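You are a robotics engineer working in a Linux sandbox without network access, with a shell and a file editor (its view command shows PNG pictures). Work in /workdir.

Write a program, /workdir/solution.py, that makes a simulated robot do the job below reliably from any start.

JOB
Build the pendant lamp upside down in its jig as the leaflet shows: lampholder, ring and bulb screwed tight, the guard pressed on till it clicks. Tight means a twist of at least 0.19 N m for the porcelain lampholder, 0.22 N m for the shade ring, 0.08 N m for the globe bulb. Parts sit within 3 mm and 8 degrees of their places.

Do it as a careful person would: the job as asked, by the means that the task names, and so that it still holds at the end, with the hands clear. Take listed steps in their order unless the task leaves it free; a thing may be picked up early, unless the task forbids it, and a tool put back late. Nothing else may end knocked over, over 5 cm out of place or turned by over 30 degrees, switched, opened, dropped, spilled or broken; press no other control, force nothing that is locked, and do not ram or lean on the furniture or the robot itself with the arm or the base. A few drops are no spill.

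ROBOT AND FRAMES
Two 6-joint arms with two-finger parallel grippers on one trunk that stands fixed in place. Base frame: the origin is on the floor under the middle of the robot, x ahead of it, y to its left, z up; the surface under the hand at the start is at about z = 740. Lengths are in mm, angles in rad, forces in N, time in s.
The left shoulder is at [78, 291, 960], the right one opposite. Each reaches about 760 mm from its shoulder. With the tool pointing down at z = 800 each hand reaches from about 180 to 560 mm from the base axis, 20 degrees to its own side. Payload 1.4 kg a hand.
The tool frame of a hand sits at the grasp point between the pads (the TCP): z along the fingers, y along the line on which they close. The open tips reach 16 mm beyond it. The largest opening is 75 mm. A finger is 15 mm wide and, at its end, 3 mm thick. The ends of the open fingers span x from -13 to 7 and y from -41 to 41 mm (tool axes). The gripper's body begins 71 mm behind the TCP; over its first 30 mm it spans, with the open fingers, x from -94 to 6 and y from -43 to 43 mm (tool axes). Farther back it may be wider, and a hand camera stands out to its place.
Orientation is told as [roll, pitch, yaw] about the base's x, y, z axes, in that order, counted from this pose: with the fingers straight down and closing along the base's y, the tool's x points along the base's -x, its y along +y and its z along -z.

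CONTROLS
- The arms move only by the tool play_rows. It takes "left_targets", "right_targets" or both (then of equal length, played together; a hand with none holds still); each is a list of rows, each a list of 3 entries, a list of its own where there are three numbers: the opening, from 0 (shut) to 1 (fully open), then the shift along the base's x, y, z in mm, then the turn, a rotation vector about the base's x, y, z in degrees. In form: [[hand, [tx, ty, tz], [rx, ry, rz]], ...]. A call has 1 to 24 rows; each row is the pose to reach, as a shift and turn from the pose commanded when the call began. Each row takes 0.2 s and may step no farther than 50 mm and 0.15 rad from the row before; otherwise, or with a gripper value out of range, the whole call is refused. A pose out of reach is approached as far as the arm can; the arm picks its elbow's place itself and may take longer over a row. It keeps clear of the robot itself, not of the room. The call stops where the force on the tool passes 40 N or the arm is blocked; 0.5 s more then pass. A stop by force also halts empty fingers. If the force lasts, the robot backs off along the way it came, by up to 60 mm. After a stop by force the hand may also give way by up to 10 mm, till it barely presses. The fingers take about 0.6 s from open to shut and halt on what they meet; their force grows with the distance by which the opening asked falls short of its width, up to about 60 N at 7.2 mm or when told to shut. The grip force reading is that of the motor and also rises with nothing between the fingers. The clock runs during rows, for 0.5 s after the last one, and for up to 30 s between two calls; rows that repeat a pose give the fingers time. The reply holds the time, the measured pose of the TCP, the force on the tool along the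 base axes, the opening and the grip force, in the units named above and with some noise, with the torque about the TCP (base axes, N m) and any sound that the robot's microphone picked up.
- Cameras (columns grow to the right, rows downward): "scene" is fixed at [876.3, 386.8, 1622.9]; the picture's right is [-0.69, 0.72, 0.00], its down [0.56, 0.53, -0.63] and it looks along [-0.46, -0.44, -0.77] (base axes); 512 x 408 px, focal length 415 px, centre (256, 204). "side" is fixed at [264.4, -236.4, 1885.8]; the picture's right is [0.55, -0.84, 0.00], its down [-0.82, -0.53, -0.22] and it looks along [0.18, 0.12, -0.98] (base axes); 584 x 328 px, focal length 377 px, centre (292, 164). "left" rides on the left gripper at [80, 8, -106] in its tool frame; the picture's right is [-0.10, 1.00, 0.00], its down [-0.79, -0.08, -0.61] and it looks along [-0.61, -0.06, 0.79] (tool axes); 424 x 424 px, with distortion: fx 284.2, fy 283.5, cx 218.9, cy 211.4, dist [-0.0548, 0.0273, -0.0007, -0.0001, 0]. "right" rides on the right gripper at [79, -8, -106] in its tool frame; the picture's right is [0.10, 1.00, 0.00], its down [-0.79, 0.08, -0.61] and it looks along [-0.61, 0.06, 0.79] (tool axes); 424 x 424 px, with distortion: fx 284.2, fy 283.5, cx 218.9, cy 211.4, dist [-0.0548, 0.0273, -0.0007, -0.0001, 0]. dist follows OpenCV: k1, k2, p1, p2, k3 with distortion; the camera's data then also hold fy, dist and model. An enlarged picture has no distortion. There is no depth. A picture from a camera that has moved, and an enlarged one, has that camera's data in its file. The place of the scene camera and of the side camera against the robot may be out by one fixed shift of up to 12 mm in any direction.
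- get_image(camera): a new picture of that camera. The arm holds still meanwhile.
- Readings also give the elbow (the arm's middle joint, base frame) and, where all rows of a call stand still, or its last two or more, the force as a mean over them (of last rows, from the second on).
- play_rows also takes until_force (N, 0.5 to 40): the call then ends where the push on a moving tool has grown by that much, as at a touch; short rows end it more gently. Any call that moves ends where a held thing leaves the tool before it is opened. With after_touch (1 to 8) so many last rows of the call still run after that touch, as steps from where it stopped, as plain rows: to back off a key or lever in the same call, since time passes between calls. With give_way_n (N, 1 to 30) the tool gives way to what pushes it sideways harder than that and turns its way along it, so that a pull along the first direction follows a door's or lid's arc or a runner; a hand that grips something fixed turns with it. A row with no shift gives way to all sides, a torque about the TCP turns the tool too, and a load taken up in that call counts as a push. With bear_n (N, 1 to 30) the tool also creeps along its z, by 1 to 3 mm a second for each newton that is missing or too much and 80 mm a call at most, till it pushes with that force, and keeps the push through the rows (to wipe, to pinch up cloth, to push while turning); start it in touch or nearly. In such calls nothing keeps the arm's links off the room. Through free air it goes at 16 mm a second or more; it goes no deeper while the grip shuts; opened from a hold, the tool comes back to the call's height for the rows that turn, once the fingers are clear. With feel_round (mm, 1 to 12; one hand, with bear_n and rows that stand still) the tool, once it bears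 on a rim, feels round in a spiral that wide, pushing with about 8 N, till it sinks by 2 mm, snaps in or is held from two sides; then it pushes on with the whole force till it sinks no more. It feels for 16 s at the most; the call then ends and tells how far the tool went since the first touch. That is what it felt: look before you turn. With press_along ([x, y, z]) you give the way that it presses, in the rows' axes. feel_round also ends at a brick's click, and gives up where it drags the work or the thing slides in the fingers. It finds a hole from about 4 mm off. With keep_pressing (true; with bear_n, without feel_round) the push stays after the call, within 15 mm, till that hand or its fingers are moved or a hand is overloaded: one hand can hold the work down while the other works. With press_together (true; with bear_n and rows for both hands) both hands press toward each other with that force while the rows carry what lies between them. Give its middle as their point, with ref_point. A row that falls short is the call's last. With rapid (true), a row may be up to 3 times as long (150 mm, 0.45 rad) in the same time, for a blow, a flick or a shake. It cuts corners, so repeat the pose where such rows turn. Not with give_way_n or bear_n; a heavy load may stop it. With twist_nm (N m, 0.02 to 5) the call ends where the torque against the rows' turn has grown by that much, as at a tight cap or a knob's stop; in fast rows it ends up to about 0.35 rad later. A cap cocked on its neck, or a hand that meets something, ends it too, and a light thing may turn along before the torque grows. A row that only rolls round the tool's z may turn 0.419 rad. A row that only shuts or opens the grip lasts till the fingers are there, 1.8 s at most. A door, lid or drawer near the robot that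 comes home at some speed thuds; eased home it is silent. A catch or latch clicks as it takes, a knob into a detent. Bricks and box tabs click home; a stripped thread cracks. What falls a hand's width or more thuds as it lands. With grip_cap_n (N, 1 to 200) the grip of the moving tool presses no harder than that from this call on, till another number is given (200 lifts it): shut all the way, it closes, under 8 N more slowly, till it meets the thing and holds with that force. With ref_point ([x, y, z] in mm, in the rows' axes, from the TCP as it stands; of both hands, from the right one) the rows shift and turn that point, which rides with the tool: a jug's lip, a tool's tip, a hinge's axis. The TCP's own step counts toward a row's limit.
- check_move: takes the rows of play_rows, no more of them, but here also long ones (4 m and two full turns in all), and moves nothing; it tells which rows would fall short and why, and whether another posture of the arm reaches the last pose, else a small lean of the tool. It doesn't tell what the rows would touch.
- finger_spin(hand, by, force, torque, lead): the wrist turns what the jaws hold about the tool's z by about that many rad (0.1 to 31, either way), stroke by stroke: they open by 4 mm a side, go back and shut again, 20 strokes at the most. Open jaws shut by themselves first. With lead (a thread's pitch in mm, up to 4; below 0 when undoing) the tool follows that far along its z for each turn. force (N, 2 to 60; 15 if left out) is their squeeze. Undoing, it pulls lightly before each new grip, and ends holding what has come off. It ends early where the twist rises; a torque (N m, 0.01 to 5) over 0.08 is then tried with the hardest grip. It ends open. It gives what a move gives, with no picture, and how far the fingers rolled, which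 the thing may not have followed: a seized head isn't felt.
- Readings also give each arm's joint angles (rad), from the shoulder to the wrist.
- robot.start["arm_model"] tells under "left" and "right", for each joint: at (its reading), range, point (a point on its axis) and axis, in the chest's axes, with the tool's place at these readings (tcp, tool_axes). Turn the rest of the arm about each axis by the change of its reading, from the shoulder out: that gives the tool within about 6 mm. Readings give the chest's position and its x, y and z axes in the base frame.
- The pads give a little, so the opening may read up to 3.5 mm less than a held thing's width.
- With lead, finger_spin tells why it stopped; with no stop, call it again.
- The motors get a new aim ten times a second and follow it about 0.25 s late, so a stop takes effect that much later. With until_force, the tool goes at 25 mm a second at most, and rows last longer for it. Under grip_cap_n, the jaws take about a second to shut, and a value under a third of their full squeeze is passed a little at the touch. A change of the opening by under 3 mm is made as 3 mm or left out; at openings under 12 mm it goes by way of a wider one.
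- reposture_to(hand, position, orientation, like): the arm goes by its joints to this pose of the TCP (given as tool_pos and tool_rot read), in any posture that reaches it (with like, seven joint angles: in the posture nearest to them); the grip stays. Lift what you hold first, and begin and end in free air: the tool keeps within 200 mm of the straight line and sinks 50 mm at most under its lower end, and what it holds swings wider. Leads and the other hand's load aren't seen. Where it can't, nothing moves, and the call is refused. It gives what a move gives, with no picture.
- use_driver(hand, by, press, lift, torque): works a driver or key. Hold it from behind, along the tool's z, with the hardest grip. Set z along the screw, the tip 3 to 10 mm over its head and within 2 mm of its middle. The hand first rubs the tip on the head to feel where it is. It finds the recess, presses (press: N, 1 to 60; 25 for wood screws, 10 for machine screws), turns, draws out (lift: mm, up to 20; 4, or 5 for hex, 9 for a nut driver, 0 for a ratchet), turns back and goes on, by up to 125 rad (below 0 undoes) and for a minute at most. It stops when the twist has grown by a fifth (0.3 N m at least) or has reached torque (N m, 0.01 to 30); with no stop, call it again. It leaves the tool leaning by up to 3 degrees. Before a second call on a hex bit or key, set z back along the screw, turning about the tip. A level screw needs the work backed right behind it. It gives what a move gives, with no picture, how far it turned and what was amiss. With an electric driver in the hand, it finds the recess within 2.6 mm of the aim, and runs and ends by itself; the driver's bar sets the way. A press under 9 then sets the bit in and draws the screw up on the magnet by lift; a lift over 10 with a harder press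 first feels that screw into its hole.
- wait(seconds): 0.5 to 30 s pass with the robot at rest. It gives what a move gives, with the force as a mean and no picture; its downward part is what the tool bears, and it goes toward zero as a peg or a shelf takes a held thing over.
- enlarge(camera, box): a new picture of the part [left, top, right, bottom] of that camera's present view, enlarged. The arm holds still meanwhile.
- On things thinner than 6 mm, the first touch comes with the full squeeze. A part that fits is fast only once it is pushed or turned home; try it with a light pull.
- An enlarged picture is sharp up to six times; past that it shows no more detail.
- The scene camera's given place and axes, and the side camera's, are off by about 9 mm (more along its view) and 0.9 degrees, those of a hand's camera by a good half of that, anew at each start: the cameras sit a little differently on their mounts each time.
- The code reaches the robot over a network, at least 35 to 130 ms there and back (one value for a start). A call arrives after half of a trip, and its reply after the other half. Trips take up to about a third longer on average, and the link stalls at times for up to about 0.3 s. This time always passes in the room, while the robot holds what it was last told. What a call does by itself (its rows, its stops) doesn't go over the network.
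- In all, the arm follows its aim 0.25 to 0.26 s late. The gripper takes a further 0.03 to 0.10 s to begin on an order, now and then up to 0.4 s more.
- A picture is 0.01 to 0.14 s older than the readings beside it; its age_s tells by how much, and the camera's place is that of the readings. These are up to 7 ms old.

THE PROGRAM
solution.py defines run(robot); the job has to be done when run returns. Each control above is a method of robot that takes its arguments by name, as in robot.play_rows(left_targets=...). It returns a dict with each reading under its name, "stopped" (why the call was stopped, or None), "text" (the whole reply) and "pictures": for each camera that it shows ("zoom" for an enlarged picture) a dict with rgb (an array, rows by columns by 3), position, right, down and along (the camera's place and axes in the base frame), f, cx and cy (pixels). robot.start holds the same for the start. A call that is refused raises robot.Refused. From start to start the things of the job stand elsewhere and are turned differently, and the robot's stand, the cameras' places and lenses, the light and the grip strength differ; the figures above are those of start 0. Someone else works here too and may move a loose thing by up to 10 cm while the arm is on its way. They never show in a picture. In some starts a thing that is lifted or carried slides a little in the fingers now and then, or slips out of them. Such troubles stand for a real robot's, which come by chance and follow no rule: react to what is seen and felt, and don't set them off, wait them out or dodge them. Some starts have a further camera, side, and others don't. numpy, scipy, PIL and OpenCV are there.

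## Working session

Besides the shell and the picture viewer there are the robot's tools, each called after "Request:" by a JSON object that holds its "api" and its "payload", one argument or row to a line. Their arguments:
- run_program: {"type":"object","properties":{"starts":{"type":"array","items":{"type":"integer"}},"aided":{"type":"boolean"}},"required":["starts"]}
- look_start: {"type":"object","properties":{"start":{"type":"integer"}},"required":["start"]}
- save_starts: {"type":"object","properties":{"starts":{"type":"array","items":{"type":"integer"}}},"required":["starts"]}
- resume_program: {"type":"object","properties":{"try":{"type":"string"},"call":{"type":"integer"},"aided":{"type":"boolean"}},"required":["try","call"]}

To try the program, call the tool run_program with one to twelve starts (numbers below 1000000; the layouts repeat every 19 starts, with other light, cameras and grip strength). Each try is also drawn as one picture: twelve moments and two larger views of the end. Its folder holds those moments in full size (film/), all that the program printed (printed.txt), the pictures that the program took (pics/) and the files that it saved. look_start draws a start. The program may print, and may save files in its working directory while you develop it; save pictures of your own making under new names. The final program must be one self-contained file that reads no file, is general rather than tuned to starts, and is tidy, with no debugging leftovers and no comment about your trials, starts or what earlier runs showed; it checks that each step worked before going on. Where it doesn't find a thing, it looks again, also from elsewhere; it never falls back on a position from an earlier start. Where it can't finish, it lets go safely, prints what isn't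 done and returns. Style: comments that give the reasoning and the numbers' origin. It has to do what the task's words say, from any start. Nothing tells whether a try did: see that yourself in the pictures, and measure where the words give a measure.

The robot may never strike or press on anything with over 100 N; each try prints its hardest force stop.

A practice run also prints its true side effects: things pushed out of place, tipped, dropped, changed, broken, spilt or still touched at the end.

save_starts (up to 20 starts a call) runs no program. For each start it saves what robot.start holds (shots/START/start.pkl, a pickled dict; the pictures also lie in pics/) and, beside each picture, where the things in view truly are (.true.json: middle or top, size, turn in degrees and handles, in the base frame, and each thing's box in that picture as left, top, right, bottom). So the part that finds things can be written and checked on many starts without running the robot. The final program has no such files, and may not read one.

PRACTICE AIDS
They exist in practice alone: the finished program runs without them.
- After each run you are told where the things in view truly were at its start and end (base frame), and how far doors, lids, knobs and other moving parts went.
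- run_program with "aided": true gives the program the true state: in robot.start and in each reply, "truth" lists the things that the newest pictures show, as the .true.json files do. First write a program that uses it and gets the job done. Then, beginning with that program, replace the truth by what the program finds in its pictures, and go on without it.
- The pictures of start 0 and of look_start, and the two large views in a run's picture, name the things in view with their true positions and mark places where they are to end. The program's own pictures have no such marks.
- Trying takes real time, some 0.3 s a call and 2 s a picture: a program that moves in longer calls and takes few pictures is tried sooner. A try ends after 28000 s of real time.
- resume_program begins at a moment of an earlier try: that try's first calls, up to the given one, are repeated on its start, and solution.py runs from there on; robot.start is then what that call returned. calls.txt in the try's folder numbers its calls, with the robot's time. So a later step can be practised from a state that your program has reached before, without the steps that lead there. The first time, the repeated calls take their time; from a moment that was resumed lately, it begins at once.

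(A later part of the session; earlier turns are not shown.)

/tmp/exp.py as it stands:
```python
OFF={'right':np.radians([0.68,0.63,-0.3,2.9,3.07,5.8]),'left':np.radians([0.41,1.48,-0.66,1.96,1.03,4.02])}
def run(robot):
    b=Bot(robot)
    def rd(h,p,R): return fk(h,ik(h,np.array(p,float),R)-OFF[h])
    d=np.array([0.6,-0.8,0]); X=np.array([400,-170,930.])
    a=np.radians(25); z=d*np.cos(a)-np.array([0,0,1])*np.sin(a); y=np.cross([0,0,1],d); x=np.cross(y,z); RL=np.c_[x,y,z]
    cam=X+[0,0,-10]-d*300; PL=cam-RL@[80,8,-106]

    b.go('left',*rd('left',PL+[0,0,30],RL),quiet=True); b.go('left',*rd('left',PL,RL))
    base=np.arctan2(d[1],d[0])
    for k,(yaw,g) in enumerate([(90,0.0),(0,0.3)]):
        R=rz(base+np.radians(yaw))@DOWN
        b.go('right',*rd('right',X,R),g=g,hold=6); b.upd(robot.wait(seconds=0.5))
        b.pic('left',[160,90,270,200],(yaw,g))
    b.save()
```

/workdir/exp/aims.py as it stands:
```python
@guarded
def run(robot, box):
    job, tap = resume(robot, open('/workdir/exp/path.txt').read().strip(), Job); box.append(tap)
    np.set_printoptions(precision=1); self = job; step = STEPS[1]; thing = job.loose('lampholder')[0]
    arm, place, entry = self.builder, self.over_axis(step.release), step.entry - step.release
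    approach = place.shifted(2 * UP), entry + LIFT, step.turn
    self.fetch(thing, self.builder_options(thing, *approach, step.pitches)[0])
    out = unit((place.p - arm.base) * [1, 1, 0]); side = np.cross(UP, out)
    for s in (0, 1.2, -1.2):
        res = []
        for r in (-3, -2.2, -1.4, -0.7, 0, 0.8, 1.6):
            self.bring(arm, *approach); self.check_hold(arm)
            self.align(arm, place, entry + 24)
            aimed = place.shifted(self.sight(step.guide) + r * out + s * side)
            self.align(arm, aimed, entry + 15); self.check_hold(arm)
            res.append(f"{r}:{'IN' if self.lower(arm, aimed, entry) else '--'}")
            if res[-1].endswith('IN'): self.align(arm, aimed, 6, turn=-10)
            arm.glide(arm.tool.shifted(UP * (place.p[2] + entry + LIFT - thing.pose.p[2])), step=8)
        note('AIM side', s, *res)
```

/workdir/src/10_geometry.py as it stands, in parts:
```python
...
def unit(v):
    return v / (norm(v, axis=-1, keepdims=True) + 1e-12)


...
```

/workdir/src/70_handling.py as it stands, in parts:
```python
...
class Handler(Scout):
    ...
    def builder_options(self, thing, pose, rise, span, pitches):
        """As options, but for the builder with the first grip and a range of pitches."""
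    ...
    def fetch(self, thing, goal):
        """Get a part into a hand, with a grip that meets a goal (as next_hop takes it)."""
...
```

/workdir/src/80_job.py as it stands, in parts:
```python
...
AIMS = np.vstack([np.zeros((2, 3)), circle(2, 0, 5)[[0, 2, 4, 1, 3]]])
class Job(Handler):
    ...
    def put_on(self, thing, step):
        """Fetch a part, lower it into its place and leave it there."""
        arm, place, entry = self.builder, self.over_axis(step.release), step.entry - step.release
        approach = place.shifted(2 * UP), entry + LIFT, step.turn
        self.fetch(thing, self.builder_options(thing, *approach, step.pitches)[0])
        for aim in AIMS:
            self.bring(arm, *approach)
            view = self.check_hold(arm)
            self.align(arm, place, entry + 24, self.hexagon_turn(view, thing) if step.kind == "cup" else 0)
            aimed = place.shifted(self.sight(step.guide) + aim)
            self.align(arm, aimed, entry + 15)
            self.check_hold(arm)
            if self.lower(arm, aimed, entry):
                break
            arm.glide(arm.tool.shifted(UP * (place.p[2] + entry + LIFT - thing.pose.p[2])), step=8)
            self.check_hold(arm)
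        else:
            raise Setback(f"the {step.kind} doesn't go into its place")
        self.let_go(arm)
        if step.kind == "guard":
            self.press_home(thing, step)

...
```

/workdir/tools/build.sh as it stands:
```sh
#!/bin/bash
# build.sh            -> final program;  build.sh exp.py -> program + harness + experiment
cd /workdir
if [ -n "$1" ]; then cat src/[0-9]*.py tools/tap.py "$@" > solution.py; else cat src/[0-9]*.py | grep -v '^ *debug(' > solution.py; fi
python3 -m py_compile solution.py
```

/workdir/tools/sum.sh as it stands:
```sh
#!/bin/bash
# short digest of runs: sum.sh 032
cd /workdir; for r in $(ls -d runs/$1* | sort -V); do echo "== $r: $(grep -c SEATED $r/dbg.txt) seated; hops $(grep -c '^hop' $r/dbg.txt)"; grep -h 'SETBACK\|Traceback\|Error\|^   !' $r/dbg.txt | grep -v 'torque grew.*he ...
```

```bash
cd /workdir && grep -A2 '"lampholder": Turned' src_v*/20_parts.py | cut -c1-200; cat src/30_vision.py
```

```text
src_v1/20_parts.py:    "lampholder": Turned([(0, 0), (16, 0), (17, 1.1), (17, 15), (27, 15), (27, 20, 1), (20, 20),
src_v1/20_parts.py-                          (20, 54.3), (18, 58), (15, 58), (13.4, 56), (13.4, 36), (0, 36)]),
src_v1/20_parts.py-    "gasket": Turned([(21.1, 0), (28, 0), (28, 7, 1), (21.1, 7), (20.6, 6.5, 1), (20.6, 0.5)]),
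--
src_v2/20_parts.py:    "lampholder": Turned([(0, 0), (16, 0), (17, 1.1), (17, 15), (27, 15), (27, 20, 1), (20, 20),
src_v2/20_parts.py-                          (20, 54.3), (18, 58), (15, 58), (13.4, 56), (13.4, 36), (0, 36)]),
src_v2/20_parts.py-    "gasket": Turned([(21.1, 0), (28, 0), (28, 7, 1), (21.1, 7), (20.6, 6.5, 1), (20.6, 0.5)]),
--
src_v3/20_parts.py:    "lampholder": Turned([(0, 0), (14.9, 0), (16.9, 2), (16.9, 16), (27, 16), (27, 21.1, 1), (19.9, 21.1),
src_v3/20_parts.py-                          (19.9, 55), (18.5, 58.1), (14.9, 58.1), (13.2, 56.1), (13.2, 36), (0, 36)]),
src_v3/20_parts.py-    "gasket": Turned([(21.1, 0), (28, 0), (28, 7, 1), (21.1, 7), (20.6, 6.5, 1), (20.6, 0.5)]),
--
src_v4/20_parts.py:    "lampholder": Turned([(0, 0), (14.9, 0), (16.9, 2), (16.9, 16), (27, 16), (27, 21.1, 1), (19.9, 21.1),
src_v4/20_parts.py-                          (19.9, 55), (18.5, 58.1), (14.9, 58.1), (13.2, 56.1), (13.2, 36), (0, 36)]),
src_v4/20_parts.py-    "gasket": Turned([(21.1, 0), (28, 0), (28, 7, 1), (21.1, 7), (20.6, 6.5, 1), (20.6, 0.5)]),

# ---------------------------------------------------------------------------
# Pictures: fitting a solid's outline to the edges in them
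# ---------------------------------------------------------------------------

class View:
    """An enlarged (so undistorted) picture that an arm took at joint angles q, with a mask
    of what the robot's own fingers leave free."""

    def __init__(self, picture, arm, q):
        self.rgb = picture["rgb"]
        self.f = picture["f"]
        self.centre = np.array([picture["cx"], picture["cy"]]) - 0.5
        self.arm, self.q, self.camera = arm, q, arm.camera(q)
        self.free = np.zeros(self.rgb.shape[:2], np.uint8)
        self.free[3:-3, 3:-3] = 1

    @cached_property
    def slopes(self):
        """How the colour changes to the right and downward. Steps in hue count more than
        steps in brightness, which shadows make too."""
        mix = np.array([[0.33, 0.33, 0.33], [1.2, -1.2, 0], [0, 1.2, -1.2]], np.float32)
        blurred = cv2.GaussianBlur(np.float32(self.rgb), (0, 0), 0.9) @ mix.T
        level = cv2.GaussianBlur(blurred[..., 0], (0, 0), 8)[..., None] + 25
        return [cv2.Sobel(blurred, cv2.CV_32F, *way) / (8 * level) for way in ((1, 0), (0, 1))]

    @cached_property
    def tone(self):
        red, green, blue = cv2.split(np.log(cv2.GaussianBlur(np.float32(self.rgb), (0, 0), 0.7) + 8))
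        return cv2.merge([red - green, blue - green, (red + green + blue) / 3])

    def project(self, points):
        c = self.camera.into(points)
        return c[..., :2] / np.maximum(c[..., 2:], 1.0) * self.f + self.centre

    def scale_at(self, point):
        """Pixels per millimetre at a point."""
        return self.f / max(self.camera.into(point)[2], 1.0)

    def hide(self, points):
        """Mask the convex hull of points."""
        hull = cv2.convexHull(np.clip(self.project(points), -4000, 4000).astype(np.int32))
        cv2.fillConvexPoly(self.free, hull, 0)

    def is_free(self, uv):
        return sample(self.free, uv, cv2.INTER_NEAREST) > 0

    def shows(self, colour):
        low, high = np.array(COLOURS[colour]) + self.arm.wood
        return np.all((self.tone > low) & (self.tone < high), -1).astype(np.float32)

    @cached_property
    def edge_maps(self):
        """For eight directions, at half size, how much each place looks like an edge
        (0 to 1). What is hidden counts a little, as it speaks neither for nor against."""
        maps, (du, dv) = [], self.slopes
        for nu, nv, _ in circle(1, 0, 16)[:8].astype(np.float32):
            step = norm(du * nu + dv * nv, axis=-1) - norm(du * nv - dv * nu, axis=-1)
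            step = cv2.dilate(np.maximum(step, 0), np.ones((3, 3)))
            merit = np.where(self.free, step ** 2 / (step ** 2 + (1.5 * EDGE) ** 2), 0.2)
            maps.append(cv2.GaussianBlur(merit[::2, ::2], (0, 0), 0.7))
        return maps

    def edge_strength(self, uv, normal):
        """How sharply the colour steps along the normals, less its step across them."""
        du, dv = (sample(slope, uv) for slope in self.slopes)
        nu, nv = normal[..., :1], normal[..., 1:]
        return np.maximum(norm(du * nu + dv * nv, axis=-1) - norm(du * nv - dv * nu, axis=-1), 0)


def sample(image, uv, mode=cv2.INTER_LINEAR):
    """The image's values at the pixels uv; zero outside it."""
    grid = np.asarray(uv, np.float32).reshape(len(uv), -1, 2)
    values = cv2.remap(image, grid[..., 0], grid[..., 1], mode)
    return values.reshape(np.shape(uv)[:-1] + image.shape[2:])


def outline(view, solid, pose, others=()):
    """The solid's edge points that the view can show, about one in every four pixels,
    their normals in the picture, and whether each has the solid itself behind it.
    others are (solid, pose) pairs that may hide it."""
    points, along = solid.edges(pose.into(view.camera.p))
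    points, along = pose.out(points), along @ pose.R.T
    uv = view.project(points)
    keep = np.unique(np.floor(uv / 4) @ [1, 4096], return_index=True)[1]
    points, along = points[keep], along[keep]
    steps = np.r_[1.5:30:1.5, 30:200:2.5]
    rays = unit(view.camera.p - points)[:, None] * steps[:, None]
    # A ray starts on the surface; farther on, a near miss counts as a hit, so that the
    # steps can't jump a thin wall.
    limit = np.where(steps < 16, -0.3, 0.4)
    seen = np.all(solid.distance(pose.into(points[:, None] + rays)) > limit, 1)
    for other, place in others:
        seen &= other.distance(place.into(points[:, None] + rays)).min(1) > 0.7
    points, along, rays = points[seen], along[seen], rays[seen]
    plane = np.cross(along, points - view.camera.p) @ view.camera.R
    return points, unit(plane[:, :2]), np.any(solid.distance(pose.into(points[:, None] - rays)) < limit, 1)


# A colour step of 1.5 % of the brightness per pixel is about what wood grain and noise
# reach; a part's edge is several times stronger.
EDGE = 0.015


def slide(view, solid, pose, slack, others):
    """Shift a solid, by up to slack mm along x, y and z, so that its outline lies on the
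    most edges. Returns about which share of it does, and the pose."""
    points, normals, inner = outline(view, solid, pose, others)
    if len(points) < 10:
        return 0, pose
    middle, weights = points.mean(0), np.where(inner, 0.5, 1)
    scale = view.scale_at(middle)
    reach = min(int(max(slack) * scale / 2) + 1, 100)
    bins = np.round(np.arctan2(normals[:, 1], normals[:, 0]) / np.pi * 8).astype(int) % 8
    uv = np.round(view.project(points) / 2).astype(int)
    usable = np.all((uv > -reach) & (uv < len(view.free) // 2 + reach), 1)
    votes = np.zeros((2 * reach + 1, 2 * reach + 1), np.float32)
    for b in set(bins):
        merit, these = np.pad(view.edge_maps[b], 2 * reach, constant_values=0.2), usable & (bins == b)
        for (u, v), weight in zip(uv[these] + reach, weights[these].tolist()):
            votes += weight * merit[v:v + 2 * reach + 1, u:u + 2 * reach + 1]
    v, u = np.unravel_index(votes.argmax(), votes.shape)
    shift = view.camera.R[:, :2] @ (np.array([u, v]) - reach) * 2 / scale
    # Go along the line of sight to where the slack allows the solid best.
    ray = unit(middle + shift - view.camera.p)
    shift -= ray * np.sum(ray * shift / np.square(slack)) / np.sum(np.square(ray / slack))
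    return votes.max() / (weights[usable].sum() + 10), pose.shifted(shift)


def match_edges(view, points, normals, spread):
    """For each outline point, the offset (pixels) of the likeliest edge along its
    normal, and that edge's strength (zero where the point is masked or finds none)."""
    reach = int(2.5 * spread) + 2
    offsets = np.arange(-reach, reach + 0.1, 0.5)
    uv = view.project(points)[:, None] + normals[:, None] * offsets[:, None]
    side = np.c_[-normals[:, 1], normals[:, 0]][:, None]
    strength = np.mean([view.edge_strength(uv + k * side, normals[:, None]) for k in (-1.5, 0, 1.5)], 0)
    strength = ndimage.gaussian_filter1d(strength, 1.0, axis=1)
    left, mid, right = strength[:, :-2], strength[:, 1:-1], strength[:, 2:]
    peak = (mid >= left) & (mid > right) & view.is_free(uv)[:, 1:-1]
    merit = peak * mid / (mid + 3 * EDGE) * np.exp(-0.5 * (offsets[1:-1] / spread) ** 2)
    pick = np.arange(len(points)), merit.argmax(1)
    fraction = (left[pick] - right[pick]) / np.minimum(left[pick] - 2 * mid[pick] + right[pick], -1e-9) / 2
    return offsets[1:-1][pick[1]] + 0.5 * np.clip(fraction, -1, 1), mid[pick] * peak[pick]


Fit = namedtuple("Fit", "pose support count covariance")


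def fit_pose(view, solid, pose, slack, others, spreads=(8, 6, 5, 4, 3, 2.5, 2, 1.5, 1.5)):
    """Move a solid from a guessed pose till its outline lies on the picture's edges.

    slack: how far the guess may be off, as shifts along (mm) and turns about (degrees)
    the frame's x, y and z. spreads: how far off (pixels) an edge is sought in each round.
    The support of the result is the share of its outline that lies on an edge.
    """
    slack, moved = np.array(slack, float) * [1, 1, 1, RAD, RAD, RAD], np.zeros(6)
    for spread in spreads:
        points, normals, inner = outline(view, solid, pose, others)
        free = view.is_free(view.project(points)) if len(points) else []
        points, normals, inner = points[free], normals[free], inner[free]
        if len(points) < 10:
            return Fit(pose, 0, 0, None)
        offset, strength = match_edges(view, points, normals, spread)
        c, pivot = view.camera.into(points), pose.out(UP * solid.height / 2)
        push = view.f / c[:, 2:] * np.c_[normals, -(normals * c[:, :2]).sum(1) / c[:, 2]] @ view.camera.R.T
        jacobian = np.c_[push, np.cross(points - pivot, push)]
        # Neighbouring points err alike, so six of them count as one reading to a pixel.
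        weight = strength ** 2 / (strength ** 2 + EDGE ** 2) / (1 + (2 * offset / spread) ** 2) / 6
        covariance = np.linalg.inv(np.diag(1 / slack ** 2) + jacobian.T @ (jacobian * weight[:, None]))
        step = covariance @ (jacobian.T @ (weight * offset) - moved / slack ** 2)
        moved += step
        pose = pose.turned(rot_of(step[3:]), pivot).shifted(step[:3])
    hit = (strength > EDGE) & (np.abs(offset) < max(1.5, 0.45 * view.scale_at(pivot)))
    # An inner edge may have like colours on both sides, so a miss there says little.
    count = np.where(inner & ~hit, 0.35, 1).sum()
    return Fit(pose, hit.sum() / count, count, covariance)


# ---------------------------------------------------------------------------
# Maps of the table's colours, for finding where to look closer
# ---------------------------------------------------------------------------

CELL = 3.0
# All of the table that either hand can reach.
MAP = np.moveaxis(np.mgrid[-90:930:CELL, -900:900:CELL], 0, -1) @ np.eye(2, 3) + UP * TABLE


def wood_tone(views):
    """The table's tone. Most of what is reddish or yellowish is wood, and the table is
    the brighter part of it; the floor is darker."""
    tones = np.vstack([view.tone[view.free > 0][::7] for view in views])
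    tones = tones[tones[:, 0] - tones[:, 1] > 0.15]
    return np.median(tones[tones[:, 2] > np.percentile(tones[:, 2], 45)], 0)


def lay_flat(view, colour, ground):
    """Where on a map the view shows a colour, and where it sees at all."""
    uv = view.project(ground)
    free = view.is_free(uv).astype(np.float32)
    return sample(view.shows(colour), uv) * free, free


def round_mean(image, radius):
    reach = int(radius / CELL) + 2
    kernel = np.maximum(1 - np.abs(np.hypot(*np.mgrid[-reach:reach + 1, -reach:reach + 1]) - radius / CELL), 0)
    return cv2.filter2D(image, -1, kernel / kernel.sum())


def likely_spots(views, patch, count, ground=MAP):
    """The places on the ground that look most like a patch, as (likeness, point)."""
    flat = [lay_flat(view, patch.colour, ground + UP * patch.height) for view in views]
    shown, free = np.sum(flat, 0)
    share = [round_mean(shown, r) / (round_mean(free, r) + 0.25) for r in (patch.radius, *patch.clear)]
    likeness = cv2.GaussianBlur(share[0] - np.max(share[1:], 0), (0, 0), 0.7)
    spots = []
    while len(spots) < count and likeness.max() > 0.12:
        spot = ground[np.unravel_index(likeness.argmax(), likeness.shape)]
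        spots.append((likeness.max(), spot))
        likeness[norm((ground - spot)[..., :2], axis=-1) < max(patch.radius, 35)] = 0
    return spots
```

```bash
cd /workdir && cat src/60_finding.py
```

```text
# ---------------------------------------------------------------------------
# Finding the things, and learning from them how the arms' readings err
# ---------------------------------------------------------------------------

# Three bands of postures, whose pictures together cover an arm's whole reach.
NEAR, MID, FAR = (230, 1000, -3), (350, 1020, 8), (420, 1050, 26)
SWEEP = ((95, NEAR), (55, MID), (40, FAR), (0, FAR), (-40, FAR), (-48, MID), (-35, NEAR), (3, MID), (33, NEAR))

# How large Arm.errors may be. The sheet gives 2 to 6 degrees at the tool, which come
# mostly from the wrist, and some 5 mm and half a degree for the camera's mount.
ERROR_SIZES = np.r_[np.array([1, 1, 1, 3, 3, 4]) * RAD, 8, 8, 6, 0.4 * RAD, 0.4 * RAD, 3, 3, 5, np.full(3, 0.6 * RAD)]

# A right outline lies on edges nearly all round, a wrong one on about half at the most.
GOOD = 0.72

Sighting = namedtuple("Sighting", "arm q thing pose weight")


def guesses(kind, spot, tumbled=False):
    """The poses that a thing may have where its colour shows. A part that has tumbled may
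    also lean on something, at any angle."""
    if kind == "jig":
        return [Pose(spot).spun(a) for a in range(0, 180, 15)]
    if kind == "block":  # the spot is one of its holes
        return [Pose(spot).spun(a) * Pose([50, 0, 0]) for a in range(0, 360, 12)]
    leans = LEANS.get(kind, (0,))
    if tumbled:
        leans += tuple(range(10, 170 if kind in LEANS else 50 if kind in ("shade", "guard") else 100, 13))
    poses = [resting(kind, spot, lean, heading) for lean in leans
             for heading in np.linspace(0, 360, int(24 * np.sin(lean * RAD)) + 1, endpoint=False)]
    return poses + [Pose(spot + UP * 5)] * (kind == "bulb")  # it may stand in the block


def has_colour(view, thing, pose):
    patch = PATCHES[thing.kind]
    points = circle(patch.radius, patch.height, 40)
    if thing.kind == "block":
        points = np.vstack([points + [x, 0, 0] for x in (-50, 50)])
    if thing.kind == "bulb":
        points += UP * 30
    uv = view.project(pose.out(points))
    free = view.is_free(uv)
    return free.any() and sample(view.shows(patch.colour), uv)[free].mean() > 0.25


class Scout(Bench):
    def __init__(self, robot):
        super().__init__(robot)
        self.overview, self.sightings = [], []
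        self.jig = self.builder = self.helper = None

    def ready_arms(self, point):
        """The calibrated arms, the nearest to a point first."""
        return sorted((arm for arm in self.arms if arm.errors.any()), key=lambda arm: arm.range_of(point))

    def sweep(self, arm, offset=0):
        views = []
        for pan, band in SWEEP:
            self.go(arm, arm.posture(pan + offset, *band))
            views.append(arm.look())
        self.overview = [view for view in self.overview if view.arm is not arm] + views
        arm.wood = wood_tone(views)

    def best_fit(self, view, thing, poses, within, lean=3, depth=None, by_colour=True):
        """The best fit of a thing in a view, from guesses that are off by up to some mm and
        some degrees of lean. A depth (mm) says that its height is known that well."""
        others = [(t.shape, t.pose) for t in self.things if t is not thing and t.kind != "leaflet"
                  and norm(t.middle - poses[0].p) < t.size + thing.size + 120]
        if thing.kind == "block":  # the bulb may stand in it
            view.free[cv2.dilate(view.shows("white"), np.ones((7, 7))) > 0] = 0
        slack = [within, within, depth or 3 + within / 4, lean, lean, 10]
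        best = Fit(None, 0, 0, None)
        # Where the lean is hardly known, a second round starts from about the first one's best.
        for _ in range(2 if lean > 7 else 1):
            starts = sorted((slide(view, thing.shape, pose, slack[:3], others) for pose in poses), key=lambda s: -s[0])
            for _, pose in starts[:16]:
                fit = fit_pose(view, thing.shape, pose, slack, others)
                is_better = fit.support > best.support and fit.count > 40
                if is_better and (not by_colour or has_colour(view, thing, fit.pose)):
                    best = fit
                if best.support > 0.93:
                    break
            if not 0.4 < best.support < 0.85:
                break
            poses = best.pose.tilts((8, 16), best.pose.out(UP * thing.shape.height / 2))
        if best.support > 0.5 and not depth:
            best = fit_pose(view, thing.shape, best.pose, [5, 5, 5, lean, lean, 5], others)
        if thing.kind == "lampholder" and 0.5 < best.support < 0.93:  # the outline may have caught on its threads
            fits = [fit_pose(view, thing.shape, best.pose * Pose(UP * z), slack, others, (2.5, 2, 2, 1.5, 1.5))
                    for z in (-2, -1, 1, 2)]
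            best = max([best] + fits, key=lambda fit: fit.support)
        debug("fit", view, thing, best, others)
        return best

    def fit(self, *args, **how):
        """As best_fit, but None if that is poor."""
        best = self.best_fit(*args, **how)
        return best if best.support > GOOD else None

    def inspect(self, thing, poses, within, arms=None, tries=2, lean=3):
        """Look for a thing from near, from more than one side if need be, and note its pose."""
        point = poses[0].out(UP * thing.shape.height / 2)
        skip = [t for t in self.things if norm(t.middle - point) < t.size or t is thing]
        for arm in arms or self.ready_arms(point):
            places = self.viewpoints(arm, point, 140 + 1.4 * thing.size, skip)
            for _ in range(tries):
                if not len(places):
                    break
                self.go(arm, places[0])
                view = arm.look(point, 1.1 * thing.size + within)
                fit = self.fit(view, thing, poses, within, lean)
                if fit:
                    thing.pose = fit.pose
                    return view, fit
                places = places[norm(arm.camera(places).p - view.camera.p, axis=1) > 100]
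            if len(places):
                break
        return None

    def search(self, kind, spots, within=25, arms=None, tumbled=False):
        """Inspect spots till one holds a thing of this kind that isn't known yet."""
        for spot in spots:
            thing = Thing(kind, Pose(spot))
            seen = self.inspect(thing, guesses(kind, spot, tumbled), within, arms, lean=8 if tumbled else 3)
            if seen and not any(norm(t.middle - thing.middle) < 22 for t in self.coloured_like(kind)):
                self.things.append(thing)
                if kind not in ("jig", "block"):
                    thing.pose = settled(kind, thing.pose)
                if self.floor > TABLE:  # nothing has been touched yet, so it stands on the table
                    self.learn_from(thing, *seen)
                return thing
        return None

    def coloured_like(self, kind):
        return [t for t in self.things if t.kind in PATCHES and PATCHES[t.kind].colour == PATCHES[kind].colour]

    def spots(self, kind, views=None, grounds=(MAP,), count=6):
        """Where a kind of thing may be, the likeliest first; last come the places where the
        robot or a known thing would account for its colour. The leaflet is left out."""
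        views = views or [view for view in self.overview if view.arm.errors.any()]
        ranked, spots = [], []
        for ground in grounds:
            for likeness, spot in likely_spots(views, PATCHES[kind], count, ground):
                leaflet, beam = (min([t.shape.distance(t.pose.into([max(spot[0], 40), spot[1], TABLE + 90]))
                                      for t in self.all_of(fence)], default=np.inf) for fence in ("leaflet", "beam"))
                claimed = any(norm((t.middle - spot)[:2]) < t.shape.radius + 8 for t in self.coloured_like(kind))
                # The beam is as black as the cup, and from above it hides the ground somewhat beyond it.
                if leaflet > 5 and (beam > 50 or kind != "cup"):
                    ranked.append((claimed + 0.5 * (beam < 0) - likeness, spot))
        for _, spot in sorted(ranked, key=lambda s: s[0]):
            if all(norm(spot - other) > 20 for other in spots):
                spots.append(spot)
        return spots[:count]

    def learn_from(self, thing, view, fit):
        """Add a sighting of a thing that stands upright on the table, and adjust to it."""
        if thing.kind == "bulb" or thing.pose.axis[2] < 0.98:
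            return
        # Beside the fit's own scatter: the joints' play, and a depth that is judged by size.
        depth = 0.005 * (thing.middle - view.camera.p)
        scatter = fit.covariance + np.diag([0.4, 0.4, 0.4, 0.3 * RAD, 0.3 * RAD, 0.3 * RAD]) ** 2
        scatter[:3, :3] += np.outer(depth, depth)
        weight = np.linalg.inv(np.linalg.cholesky(scatter))
        self.sightings.append(Sighting(view.arm, view.q, thing, view.camera.inv() * fit.pose, weight))
        self.adjust()

    def adjust(self):
        """Find the arms' errors and the things' places that explain all sightings best."""
        things = list({s.thing: None for s in self.sightings})
        groups = [(arm, [s for s in self.sightings if s.arm is arm]) for arm in self.arms]
        groups = [(arm, np.array([s.q for s in own]), [things.index(s.thing) for s in own],
                   Pose([s.pose.p for s in own], [s.pose.R for s in own]), np.array([s.weight for s in own]))
                  for arm, own in groups if own]
        middles, n = np.array([UP * t.shape.height / 2 for t in things]), 17 * len(groups)

        def places(x):
            x, y, heading = x[n:].reshape(-1, 3).T
            return Pose(np.c_[x, y, np.full(len(x), TABLE)], rot_z(heading / 100))

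        def misfit(x):
            misses = [x[:n]]
            for (arm, q, which, seen, weight), errors in zip(groups, x[:n].reshape(-1, 17)):
                arm.errors = errors * ERROR_SIZES
                found, place = arm.camera(q) * seen, places(x)[which]
                miss = np.c_[found.p + rotate(found.R, middles[which]) - place.p - middles[which],
                             vector_of(found.R @ place.inv().R)]
                misses.append(rotate(weight, miss).ravel())
            return np.concatenate(misses)

        x = np.concatenate([group[0].errors / ERROR_SIZES for group in groups]
                           + [[*t.pose.p[:2], 100 * np.arctan2(t.pose.R[1, 0], t.pose.R[0, 0])] for t in things])
        x = least_squares(misfit, x, loss="soft_l1", f_scale=2.0, ftol=1e-4).x
        debug("adjust", self, misfit(x)[n:])
        misfit(x)
        for thing, pose in zip(things, places(x)):
            thing.pose = pose
        for view in self.overview:
            view.camera = view.arm.camera(view.q)

    def calibrate(self, arm, thing):
        """Look at a thing in ten postures that differ as much as they can."""
        used = [s.q for s in self.sightings if s.arm is arm] or [arm.q]
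        for _ in range(16):
            if sum(s.arm is arm and s.thing is thing for s in self.sightings) >= 10:
                return
            places = np.vstack([self.viewpoints(arm, thing.middle, 200, [thing], [lean]) for lean in (10, 25, 38, 50)])
            places = places[arm.range_of(arm.frames(places)[2].p) < arm.range_of(thing.middle) + 40]
            if not len(places):
                break
            used.append(places[norm((places[:, None] - used) * [2, 1, 1, 1.5, 1.5, 0.6], axis=-1).min(1).argmax()])
            self.go(arm, used[-1])
            within = (65, 50, 40, 30, 20)[min(sum(s.arm is arm for s in self.sightings), 4)]
            view = arm.look(thing.middle, thing.size + within)
            poses = [thing.pose.spun(a).shifted(UP * z) for z in (0, -15, 15) for a in (0, -5, 5)]
            fit = self.fit(view, thing, poses, within, lean=5)
            if fit:
                self.learn_from(thing, view, fit)
        raise Setback(f"the {arm.name} camera doesn't see the {thing.kind} well enough")

    def mark_leaflet(self):
        """Fence off the leaflet: the large white area nearest the jig that isn't the shade.
        Laid flat, it covers the table from its foot on, away from the cameras."""
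        shown, free = np.zeros((2,) + MAP.shape[:2])
        shades = likely_spots([view for view in self.overview if view.arm.errors.any()], PATCHES["shade"], 1)
        for view in self.overview:
            if view.arm.errors.any():
                white, seen = lay_flat(view, "white", MAP)
                at_rim = MAP + (view.camera.p - MAP) * SHAPES["shade"].height / (view.camera.p[2] - TABLE)
                for _, spot in shades:
                    white *= norm((at_rim - spot)[..., :2], axis=-1) > 125
                shown, free = shown + white, free + seen
        white = cv2.morphologyEx(np.uint8(shown > 0.5 * free), cv2.MORPH_CLOSE, np.ones((7, 7)))
        labels, n = ndimage.label(cv2.morphologyEx(white, cv2.MORPH_OPEN, np.ones((9, 9))))
        areas = [MAP[labels == k] for k in range(1, n + 1) if np.sum(labels == k) * CELL ** 2 > 15000]
        if areas:
            area = min(areas, key=lambda a: norm(a - self.jig.middle, axis=1).min())
            hull = cv2.convexHull((area - area.mean(0))[:, :2].astype(np.float32))
            fence = Thing("leaflet", Pose(area.mean(0)), Prism(cv2.approxPolyDP(hull, 6, True)[:, 0], 0, 280))
            self.things = [t for t in self.things if t.kind != "leaflet"] + [fence]

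    def look_over(self):
        """Find everything, and calibrate one arm on the jig and the other on the block."""
        for offset in (0, 18):
            for arm in self.arms:
                self.sweep(arm, offset)
            # The views don't agree yet, so each is searched on its own.
            spots = [spot for view in self.overview for spot in likely_spots([view], PATCHES["jig"], 1)]
            for _, spot in sorted(spots, key=lambda s: -s[0])[:5]:
                self.builder, self.helper = sorted(self.arms, key=lambda arm: arm.range_of(spot))
                self.jig = self.search("jig", [spot], 70, [self.builder])
                if self.jig:
                    break
            if self.jig:
                break
        else:
            raise Setback("the jig isn't to be seen")
        self.calibrate(self.builder, self.jig)
        self.mark_leaflet()
        block = self.search("block", self.spots("block"))
        self.calibrate(self.helper, block or self.jig)
        self.mark_leaflet()
        missing = ["shade", "guard", "cup", "bulb", "lampholder", "ring", "gasket", "gasket"]
        for offset in (None, 18, -10):
            if missing and offset:
                for arm in self.arms:
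                    self.sweep(arm, offset)
            missing = [kind for kind in missing if not self.search(kind, self.spots(kind))]
        self.floor = TABLE
        self.mark_table()

    def mark_table(self):
        """The table is square to the jig, and reaches at least as far as the things on it."""
        points = [t.middle for t in self.things if t.kind in PATCHES]
        for leaflet in self.all_of("leaflet"):
            foot = leaflet.pose.out(polygon_edges(leaflet.shape.corners)[0])
            points.append(foot[norm(foot - self.jig.middle, axis=1).argmin()])
        points = self.jig.pose.into(points)
        low, high = points.min(0), points.max(0)
        self.table = Prism(self.jig.pose.out([low, [high[0], low[1], 0], high, [low[0], high[1], 0]]), 0, 2 * TABLE)

    def relief(self):
        """The map, raised on to the things that a part may have fallen on."""
        ground = MAP.copy()
        for thing in self.all_of("jig") + self.all_of("block") + self.all_of("shade"):
            near = norm((MAP - thing.middle)[..., :2], axis=-1) < thing.size
            columns = MAP[near][:, None] + np.outer(np.arange(0, 200, 1.5), UP)
            inside = thing.shape.distance(thing.pose.into(columns)) < 0.5
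            ground[near, 2] = np.maximum(ground[near, 2], (columns[..., 2] * inside).max(1))
        return ground

    def looks(self, near):
        """Sets of views that get ever wider: from two sides of a point, then of everything."""
        point = np.r_[near[:2], TABLE + 20]
        for arm in self.ready_arms(point)[:1]:
            places = self.viewpoints(arm, point, 330, self.things)
            for _ in range(2):
                if len(places):
                    self.go(arm, places[0])
                    view = arm.look()
                    places = places[norm(arm.camera(places).p - view.camera.p, axis=1) > 150]
                    yield [view]
        offset = self.chance.uniform(-10, 18)
        for arm in self.arms:
            self.sweep(arm, offset)
        yield self.overview

    def find(self, kind, near):
        """Look for a part that has fallen or has been moved from near a point."""
        grounds = self.relief(), MAP
        for views in self.looks(near):
            spots = self.spots(kind, views, grounds, 2 if len(views) == 1 else 5)
            thing = self.search(kind, spots, tumbled=True)
            if thing:
                return thing
        # A white part doesn't stand out from the inside of the shade.
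        insides = [shade.pose.out(UP * 5) for shade in self.all_of("shade") if PATCHES[kind].colour == "white"]
        thing = self.search(kind, insides, 60, tumbled=True)
        if thing:
            return thing
        raise Setback(f"the {kind} isn't to be seen")
```

```bash
cd /workdir && grep 'CHECKPOINT 1_built' runs/046_start77/dbg.txt runs/044_start73/dbg.txt runs/044_start74/dbg.txt; echo /workdir/runs/046_start77/state_1_built.pkl > exp/path.txt; sed -i 's/for s in (0, 1.2, -1.2):/for s in (0.3, -0.6):/; s/for r in (-3, -2.2, -1.4, -0.7, 0, 0.8, 1.6):/for r in (-3.6, -2.9, -2.2, -1.4, -0.7, 0, 0.8, 1.6):/' exp/aims.py; tools/build.sh exp/aims.py
```

```text
runs/046_start77/dbg.txt:CHECKPOINT 1_built after call 145
runs/044_start73/dbg.txt:CHECKPOINT 1_built after call 150
runs/044_start74/dbg.txt:CHECKPOINT 1_built after call 146
```

Request:
{"api": "resume_program", "payload": {
  "try": "046_start77",
  "call": 145
}}

```text
start 77: the program ran to its end; ended at 637 s after 204 calls; force stops 0; side effects: lamp holder is still touched; picture: runs/053_start77/film.png
truly, at the start (base frame, mm): socket cup middle [365.0, -221.0, 766.0], turned 130.0 degrees; shade gasket middle [512.0, -408.0, 744.0], turned -77.0 degrees; dome shade middle [602.0, 58.0, 777.0], turned 12.0 degrees; shade gasket middle [441.0, -219.0, 744.0], turned 62.0 degrees; porcelain lampholder middle [417.0, 157.0, 769.0], turned 41.0 degrees; shade ring middle [394.0, -568.0, 747.0], turned -100.0 degrees; globe bulb middle [526.0, -162.0, 759.0], turned 136.0 degrees; wire guard middle [580.0, -587.0, 771.0], turned -170.0 degrees; parts block middle [405.0, -20.0, 755.0], turned -90.0 degrees
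truly, at the end (base frame, mm): socket cup middle [561.0, -270.0, 792.0], turned -30.0 degrees; shade gasket middle [512.0, -408.0, 744.0], turned -77.0 degrees; dome shade middle [602.0, 58.0, 777.0], turned 12.0 degrees; shade gasket middle [441.0, -219.0, 744.0], turned 62.0 degrees; porcelain lampholder middle [561.0, -271.0, 878.0], turned -73.0 degrees; shade ring middle [394.0, -568.0, 747.0], turned -100.0 degrees; globe bulb middle [526.0, -162.0, 759.0], turned 136.0 degrees; wire guard middle [580.0, -587.0, 771.0], turned -170.0 degrees; parts block middle [405.0, -20.0, 755.0], turned -90.0 degrees; lamp leaflet middle [900.0, -204.0, 873.0], turned -87.0 degrees; oak floor sample middle [400.0, 770.0, 748.0], turned -98.0 degrees
```

```bash
cd /workdir; ls runs | tail -4; grep '^AIM\|^hop' runs/053*/dbg.txt; cat exp/path.txt
```

```text
050_start76
051_start76
052_start66
053_start77
hop lampholder right 0 40 pick 0.84 cost 1.14 None
AIM side 0.3 -3.6:IN -2.9:IN -2.2:IN -1.4:IN -0.7:IN 0:IN 0.8:IN 1.6:IN
AIM side -0.6 -3.6:IN -2.9:IN -2.2:IN -1.4:IN -0.7:IN 0:IN 0.8:IN 1.6:--
/workdir/runs/046_start77/state_1_built.pkl
```

```bash
cd /workdir && python3 - <<'E'
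import re
p='src/80_job.py'; s=open(p).read()
old='''        self.fetch(thing, self.builder_options(thing, *approach, step.pitches)[0])
        for aim in AIMS:
'''
new='''        self.fetch(thing, self.builder_options(thing, *approach, step.pitches)[0])
        # Pushed from below, the soft arm gives way outward. So the lampholder, which has the
        # closest fit, is aimed short by the width of its chamfer and slides outward into place.
        short = 2 * (step.kind == "lampholder") * unit((arm.base - place.p) * [1, 1, 0])
        for aim in AIMS + short:
'''
assert old in s
open(p,'w').write(s.replace(old,new))
E
tools/build.sh exp/full.py && echo built
```

```text
built
```

Request:
{"api": "run_program", "payload": {
  "starts": [82,83,84,85,86,87]
}}

```text
start 82: the program ran to its end; ended at 1511 s after 667 calls; force stops 0; side effects: none; picture: runs/054_start82/film.png
truly, at the start (base frame, mm): socket cup middle [392.0, -250.0, 770.0], turned -166.0 degrees; shade gasket middle [487.0, -326.0, 744.0], turned 122.0 degrees; dome shade middle [606.0, 247.0, 777.0], turned -175.0 degrees; shade gasket middle [377.0, -365.0, 744.0], turned -93.0 degrees; porcelain lampholder middle [531.0, 53.0, 769.0], turned 131.0 degrees; shade ring middle [578.0, -340.0, 747.0], turned -108.0 degrees; globe bulb middle [471.0, -88.0, 760.0], turned 53.0 degrees; wire guard middle [629.0, -542.0, 771.0], turned 162.0 degrees; parts block middle [405.0, 80.0, 755.0], turned -90.0 degrees
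truly, at the end (base frame, mm): socket cup middle [560.0, -170.0, 792.0], turned -153.0 degrees; shade gasket middle [560.0, -170.0, 831.0], turned 131.0 degrees; dome shade middle [560.0, -171.0, 873.0], turned -172.0 degrees; shade gasket middle [559.0, -170.0, 842.0], turned -84.0 degrees; porcelain lampholder middle [560.0, -170.0, 835.0], turned 68.0 degrees; shade ring middle [560.0, -170.0, 853.0], turned 174.0 degrees; globe bulb middle [560.0, -170.0, 883.0], turned 120.0 degrees; wire guard middle [560.0, -171.0, 934.0], turned 164.0 degrees
Setback: the shade isn't where it was.
Setback: the gasket doesn't sit on the lamp as it should.
The lamp is built.

start 83: the program ran to its end; ended at 1256 s after 550 calls; force stops 0; side effects: none; picture: runs/054_start83/film.png
truly, at the start (base frame, mm): socket cup middle [494.0, -301.0, 770.0], turned 47.0 degrees; shade gasket middle [356.0, -171.0, 744.0], turned 31.0 degrees; dome shade middle [713.0, -199.0, 777.0], turned 22.0 degrees; shade gasket middle [266.0, -307.0, 744.0], turned 6.0 degrees; porcelain lampholder middle [627.0, -17.0, 769.0], turned -26.0 degrees; shade ring middle [61.0, -494.0, 747.0], turned -97.0 degrees; globe bulb middle [537.0, -441.0, 759.0], turned -82.0 degrees; wire guard middle [250.0, -594.0, 771.0], turned -155.0 degrees; parts block middle [484.0, -88.0, 755.0], turned -135.0 degrees
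truly, at the end (base frame, mm): socket cup middle [417.0, -375.0, 792.0], turned 40.0 degrees; shade gasket middle [417.0, -375.0, 842.0], turned 24.0 degrees; dome shade middle [418.0, -374.0, 873.0], turned 99.0 degrees; shade gasket middle [418.0, -375.0, 831.0], turned -41.0 degrees; porcelain lampholder middle [417.0, -375.0, 835.0], turned -70.0 degrees; shade ring middle [417.0, -375.0, 853.0], turned -36.0 degrees; globe bulb middle [417.0, -375.0, 883.0], turned 129.0 degrees; wire guard middle [418.0, -374.0, 934.0], turned -165.0 degrees
The lamp is built.

start 84: the program ran to its end; ended at 1253 s after 558 calls; force stops 0; side effects: none; picture: runs/054_start84/film.png
truly, at the start (base frame, mm): socket cup middle [378.0, 128.0, 770.0], turned -60.0 degrees; shade gasket middle [389.0, -434.0, 744.0], turned -63.0 degrees; dome shade middle [624.0, -96.0, 777.0], turned -106.0 degrees; shade gasket middle [391.0, -341.0, 744.0], turned -140.0 degrees; porcelain lampholder middle [432.0, 228.0, 769.0], turned -165.0 degrees; shade ring middle [399.0, -579.0, 747.0], turned -92.0 degrees; globe bulb middle [367.0, -184.0, 759.0], turned 98.0 degrees; wire guard middle [592.0, -605.0, 771.0], turned -23.0 degrees; parts block middle [405.0, -20.0, 755.0], turned -90.0 degrees
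truly, at the end (base frame, mm): socket cup middle [560.0, -270.0, 792.0], turned 146.0 degrees; shade gasket middle [560.0, -270.0, 842.0], turned -67.0 degrees; dome shade middle [559.0, -270.0, 873.0], turned -120.0 degrees; shade gasket middle [560.0, -270.0, 831.0], turned -146.0 degrees; porcelain lampholder middle [560.0, -270.0, 835.0], turned 50.0 degrees; shade ring middle [560.0, -270.0, 853.0], turned -101.0 degrees; globe bulb middle [560.0, -270.0, 883.0], turned 119.0 degrees; wire guard middle [559.0, -270.0, 934.0], turned -22.0 degrees; oak floor sample middle [400.0, 770.0, 748.0], turned -98.0 degrees
Setback: the lampholder has slipped out of the fingers.
The lamp is built.

start 85: the program ran to its end; ended at 1311 s after 579 calls; force stops 0; side effects: none; picture: runs/054_start85/film.png
truly, at the start (base frame, mm): socket cup middle [412.0, 139.0, 770.0], turned -174.0 degrees; shade gasket middle [686.0, -288.0, 744.0], turned -94.0 degrees; dome shade middle [564.0, -16.0, 777.0], turned -4.0 degrees; shade gasket middle [404.0, -478.0, 744.0], turned -120.0 degrees; porcelain lampholder middle [501.0, 237.0, 769.0], turned -49.0 degrees; shade ring middle [417.0, -637.0, 747.0], turned -109.0 degrees; globe bulb middle [409.0, -265.0, 759.0], turned 104.0 degrees; wire guard middle [633.0, -531.0, 771.0], turned 88.0 degrees; oak floor sample middle [400.0, 770.0, 748.0], turned -98.0 degrees
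truly, at the end (base frame, mm): socket cup middle [560.0, -270.0, 792.0], turned 86.0 degrees; shade gasket middle [559.0, -270.0, 831.0], turned -165.0 degrees; dome shade middle [559.0, -270.0, 873.0], turned -57.0 degrees; shade gasket middle [560.0, -270.0, 842.0], turned -113.0 degrees; porcelain lampholder middle [560.0, -270.0, 835.0], turned -133.0 degrees; shade ring middle [560.0, -270.0, 853.0], turned -115.0 degrees; globe bulb middle [560.0, -270.0, 883.0], turned 167.0 degrees; wire guard middle [559.0, -270.0, 934.0], turned 89.0 degrees; oak floor sample middle [400.0, 770.0, 748.0], turned -98.0 degrees
The lamp is built.

start 86: the program ran to its end; ended at 1310 s after 569 calls; force stops 0; side effects: none; picture: runs/054_start86/film.png
truly, at the start (base frame, mm): socket cup middle [402.0, -207.0, 770.0], turned 44.0 degrees; shade gasket middle [335.0, -264.0, 744.0], turned -72.0 degrees; dome shade middle [594.0, 83.0, 777.0], turned -19.0 degrees; shade gasket middle [347.0, -403.0, 744.0], turned -127.0 degrees; porcelain lampholder middle [329.0, 190.0, 769.0], turned 6.0 degrees; shade ring middle [359.0, -625.0, 747.0], turned -92.0 degrees; globe bulb middle [624.0, -147.0, 759.0], turned 136.0 degrees; wire guard middle [552.0, -409.0, 771.0], turned -122.0 degrees; parts block middle [355.0, 30.0, 755.0], turned -90.0 degrees
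truly, at the end (base frame, mm): socket cup middle [510.0, -220.0, 792.0], turned 25.0 degrees; shade gasket middle [510.0, -220.0, 831.0], turned -74.0 degrees; dome shade middle [511.0, -220.0, 873.0], turned 28.0 degrees; shade gasket middle [510.0, -220.0, 842.0], turned -136.0 degrees; porcelain lampholder middle [510.0, -220.0, 835.0], turned -147.0 degrees; shade ring middle [510.0, -220.0, 853.0], turned -98.0 degrees; globe bulb middle [510.0, -220.0, 883.0], turned 132.0 degrees; wire guard middle [511.0, -220.0, 934.0], turned -121.0 degrees; oak floor sample middle [350.0, 820.0, 748.0], turned -98.0 degrees
The lamp is built.

start 87: the program ran to its end; ended at 1244 s after 548 calls; force stops 0; side effects: none; picture: runs/054_start87/film.png
truly, at the start (base frame, mm): socket cup middle [360.0, -223.0, 770.0], turned -165.0 degrees; shade gasket middle [430.0, -334.0, 744.0], turned -151.0 degrees; dome shade middle [612.0, -83.0, 777.0], turned -91.0 degrees; shade gasket middle [403.0, -487.0, 744.0], turned -76.0 degrees; porcelain lampholder middle [439.0, 158.0, 769.0], turned -115.0 degrees; shade ring middle [382.0, -659.0, 747.0], turned -67.0 degrees; globe bulb middle [438.0, -259.0, 759.0], turned 165.0 degrees; wire guard middle [592.0, -525.0, 771.0], turned -75.0 degrees; parts block middle [405.0, -20.0, 755.0], turned -90.0 degrees
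truly, at the end (base frame, mm): socket cup middle [560.0, -270.0, 792.0], turned 146.0 degrees; shade gasket middle [560.0, -271.0, 831.0], turned 152.0 degrees; dome shade middle [560.0, -271.0, 873.0], turned -142.0 degrees; shade gasket middle [560.0, -270.0, 842.0], turned -68.0 degrees; porcelain lampholder middle [560.0, -270.0, 835.0], turned 141.0 degrees; shade ring middle [560.0, -270.0, 853.0], turned -76.0 degrees; globe bulb middle [560.0, -270.0, 883.0], turned 120.0 degrees; wire guard middle [560.0, -271.0, 934.0], turned -75.0 degrees; oak floor sample middle [400.0, 770.0, 748.0], turned -98.0 degrees
The lamp is built.
```

```bash
cd /workdir; tools/sum.sh 054; python3 - <<'E'
import glob,re
for d in sorted(glob.glob('runs/054_*')):
    L=open(d+'/dbg.txt').read().split('\n')
    out=[]
    for l in L:
        if l.startswith('CHECKPOINT') and '_built' in l: out.append('|')
        if l.startswith('hop') and l.endswith('None'): out.append(l.split()[1][:4]+l.split()[4])
        if l.startswith('lowered'):
            v=[float(x) for x in re.findall(r'-?\d+\.?\d*',l)[:3]]
            out.append('IN' if v[2]<4.5 else f'--')
    print(d[5:], *out)
E
```

```text
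== runs/054_start82: 8 seated; hops 13
      1 SETBACK the shade isn't where it was
      1 SETBACK the gasket doesn't sit on the lamp as it should
== runs/054_start83: 8 seated; hops 9
== runs/054_start84: 8 seated; hops 10
      1    ! right stopped: stopped in row 5 (right hand): the held thing left the tool; the commanded pose is now the measured one | heard: None F [ 6.4  5.1 -0.4] M [-0.1  0.  
      1 SETBACK the lampholder has slipped out of the fingers
== runs/054_start85: 8 seated; hops 10
== runs/054_start86: 8 seated; hops 10
== runs/054_start87: 8 seated; hops 9
054_start82 | cup30 IN | lamp30 IN | gask30 IN | shad20 shad30 IN | gask30 IN gask30 IN | ring30 IN | bulb45 IN | guar40 IN
054_start83 | cup30 IN | lamp40 IN | gask10 IN | shad20 IN | gask10 IN | ring0 IN | bulb45 IN | guar20 IN
054_start84 | cup40 IN | lamp50 lamp60 IN | gask18 IN | shad20 IN | gask18 IN | ring20 IN | bulb45 IN | guar40 IN
054_start85 | cup40 IN | lamp60 -- IN | gask18 IN | shad20 IN | gask18 IN | ring20 IN | bulb55 IN | guar40 IN
054_start86 | cup30 IN | lamp60 -- IN | gask18 IN | shad20 IN | gask18 IN | ring15 IN | bulb45 IN | guar30 IN
054_start87 | cup30 IN | lamp40 IN | gask18 IN | shad20 IN | gask18 IN | ring20 IN | bulb45 IN | guar30 IN
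```

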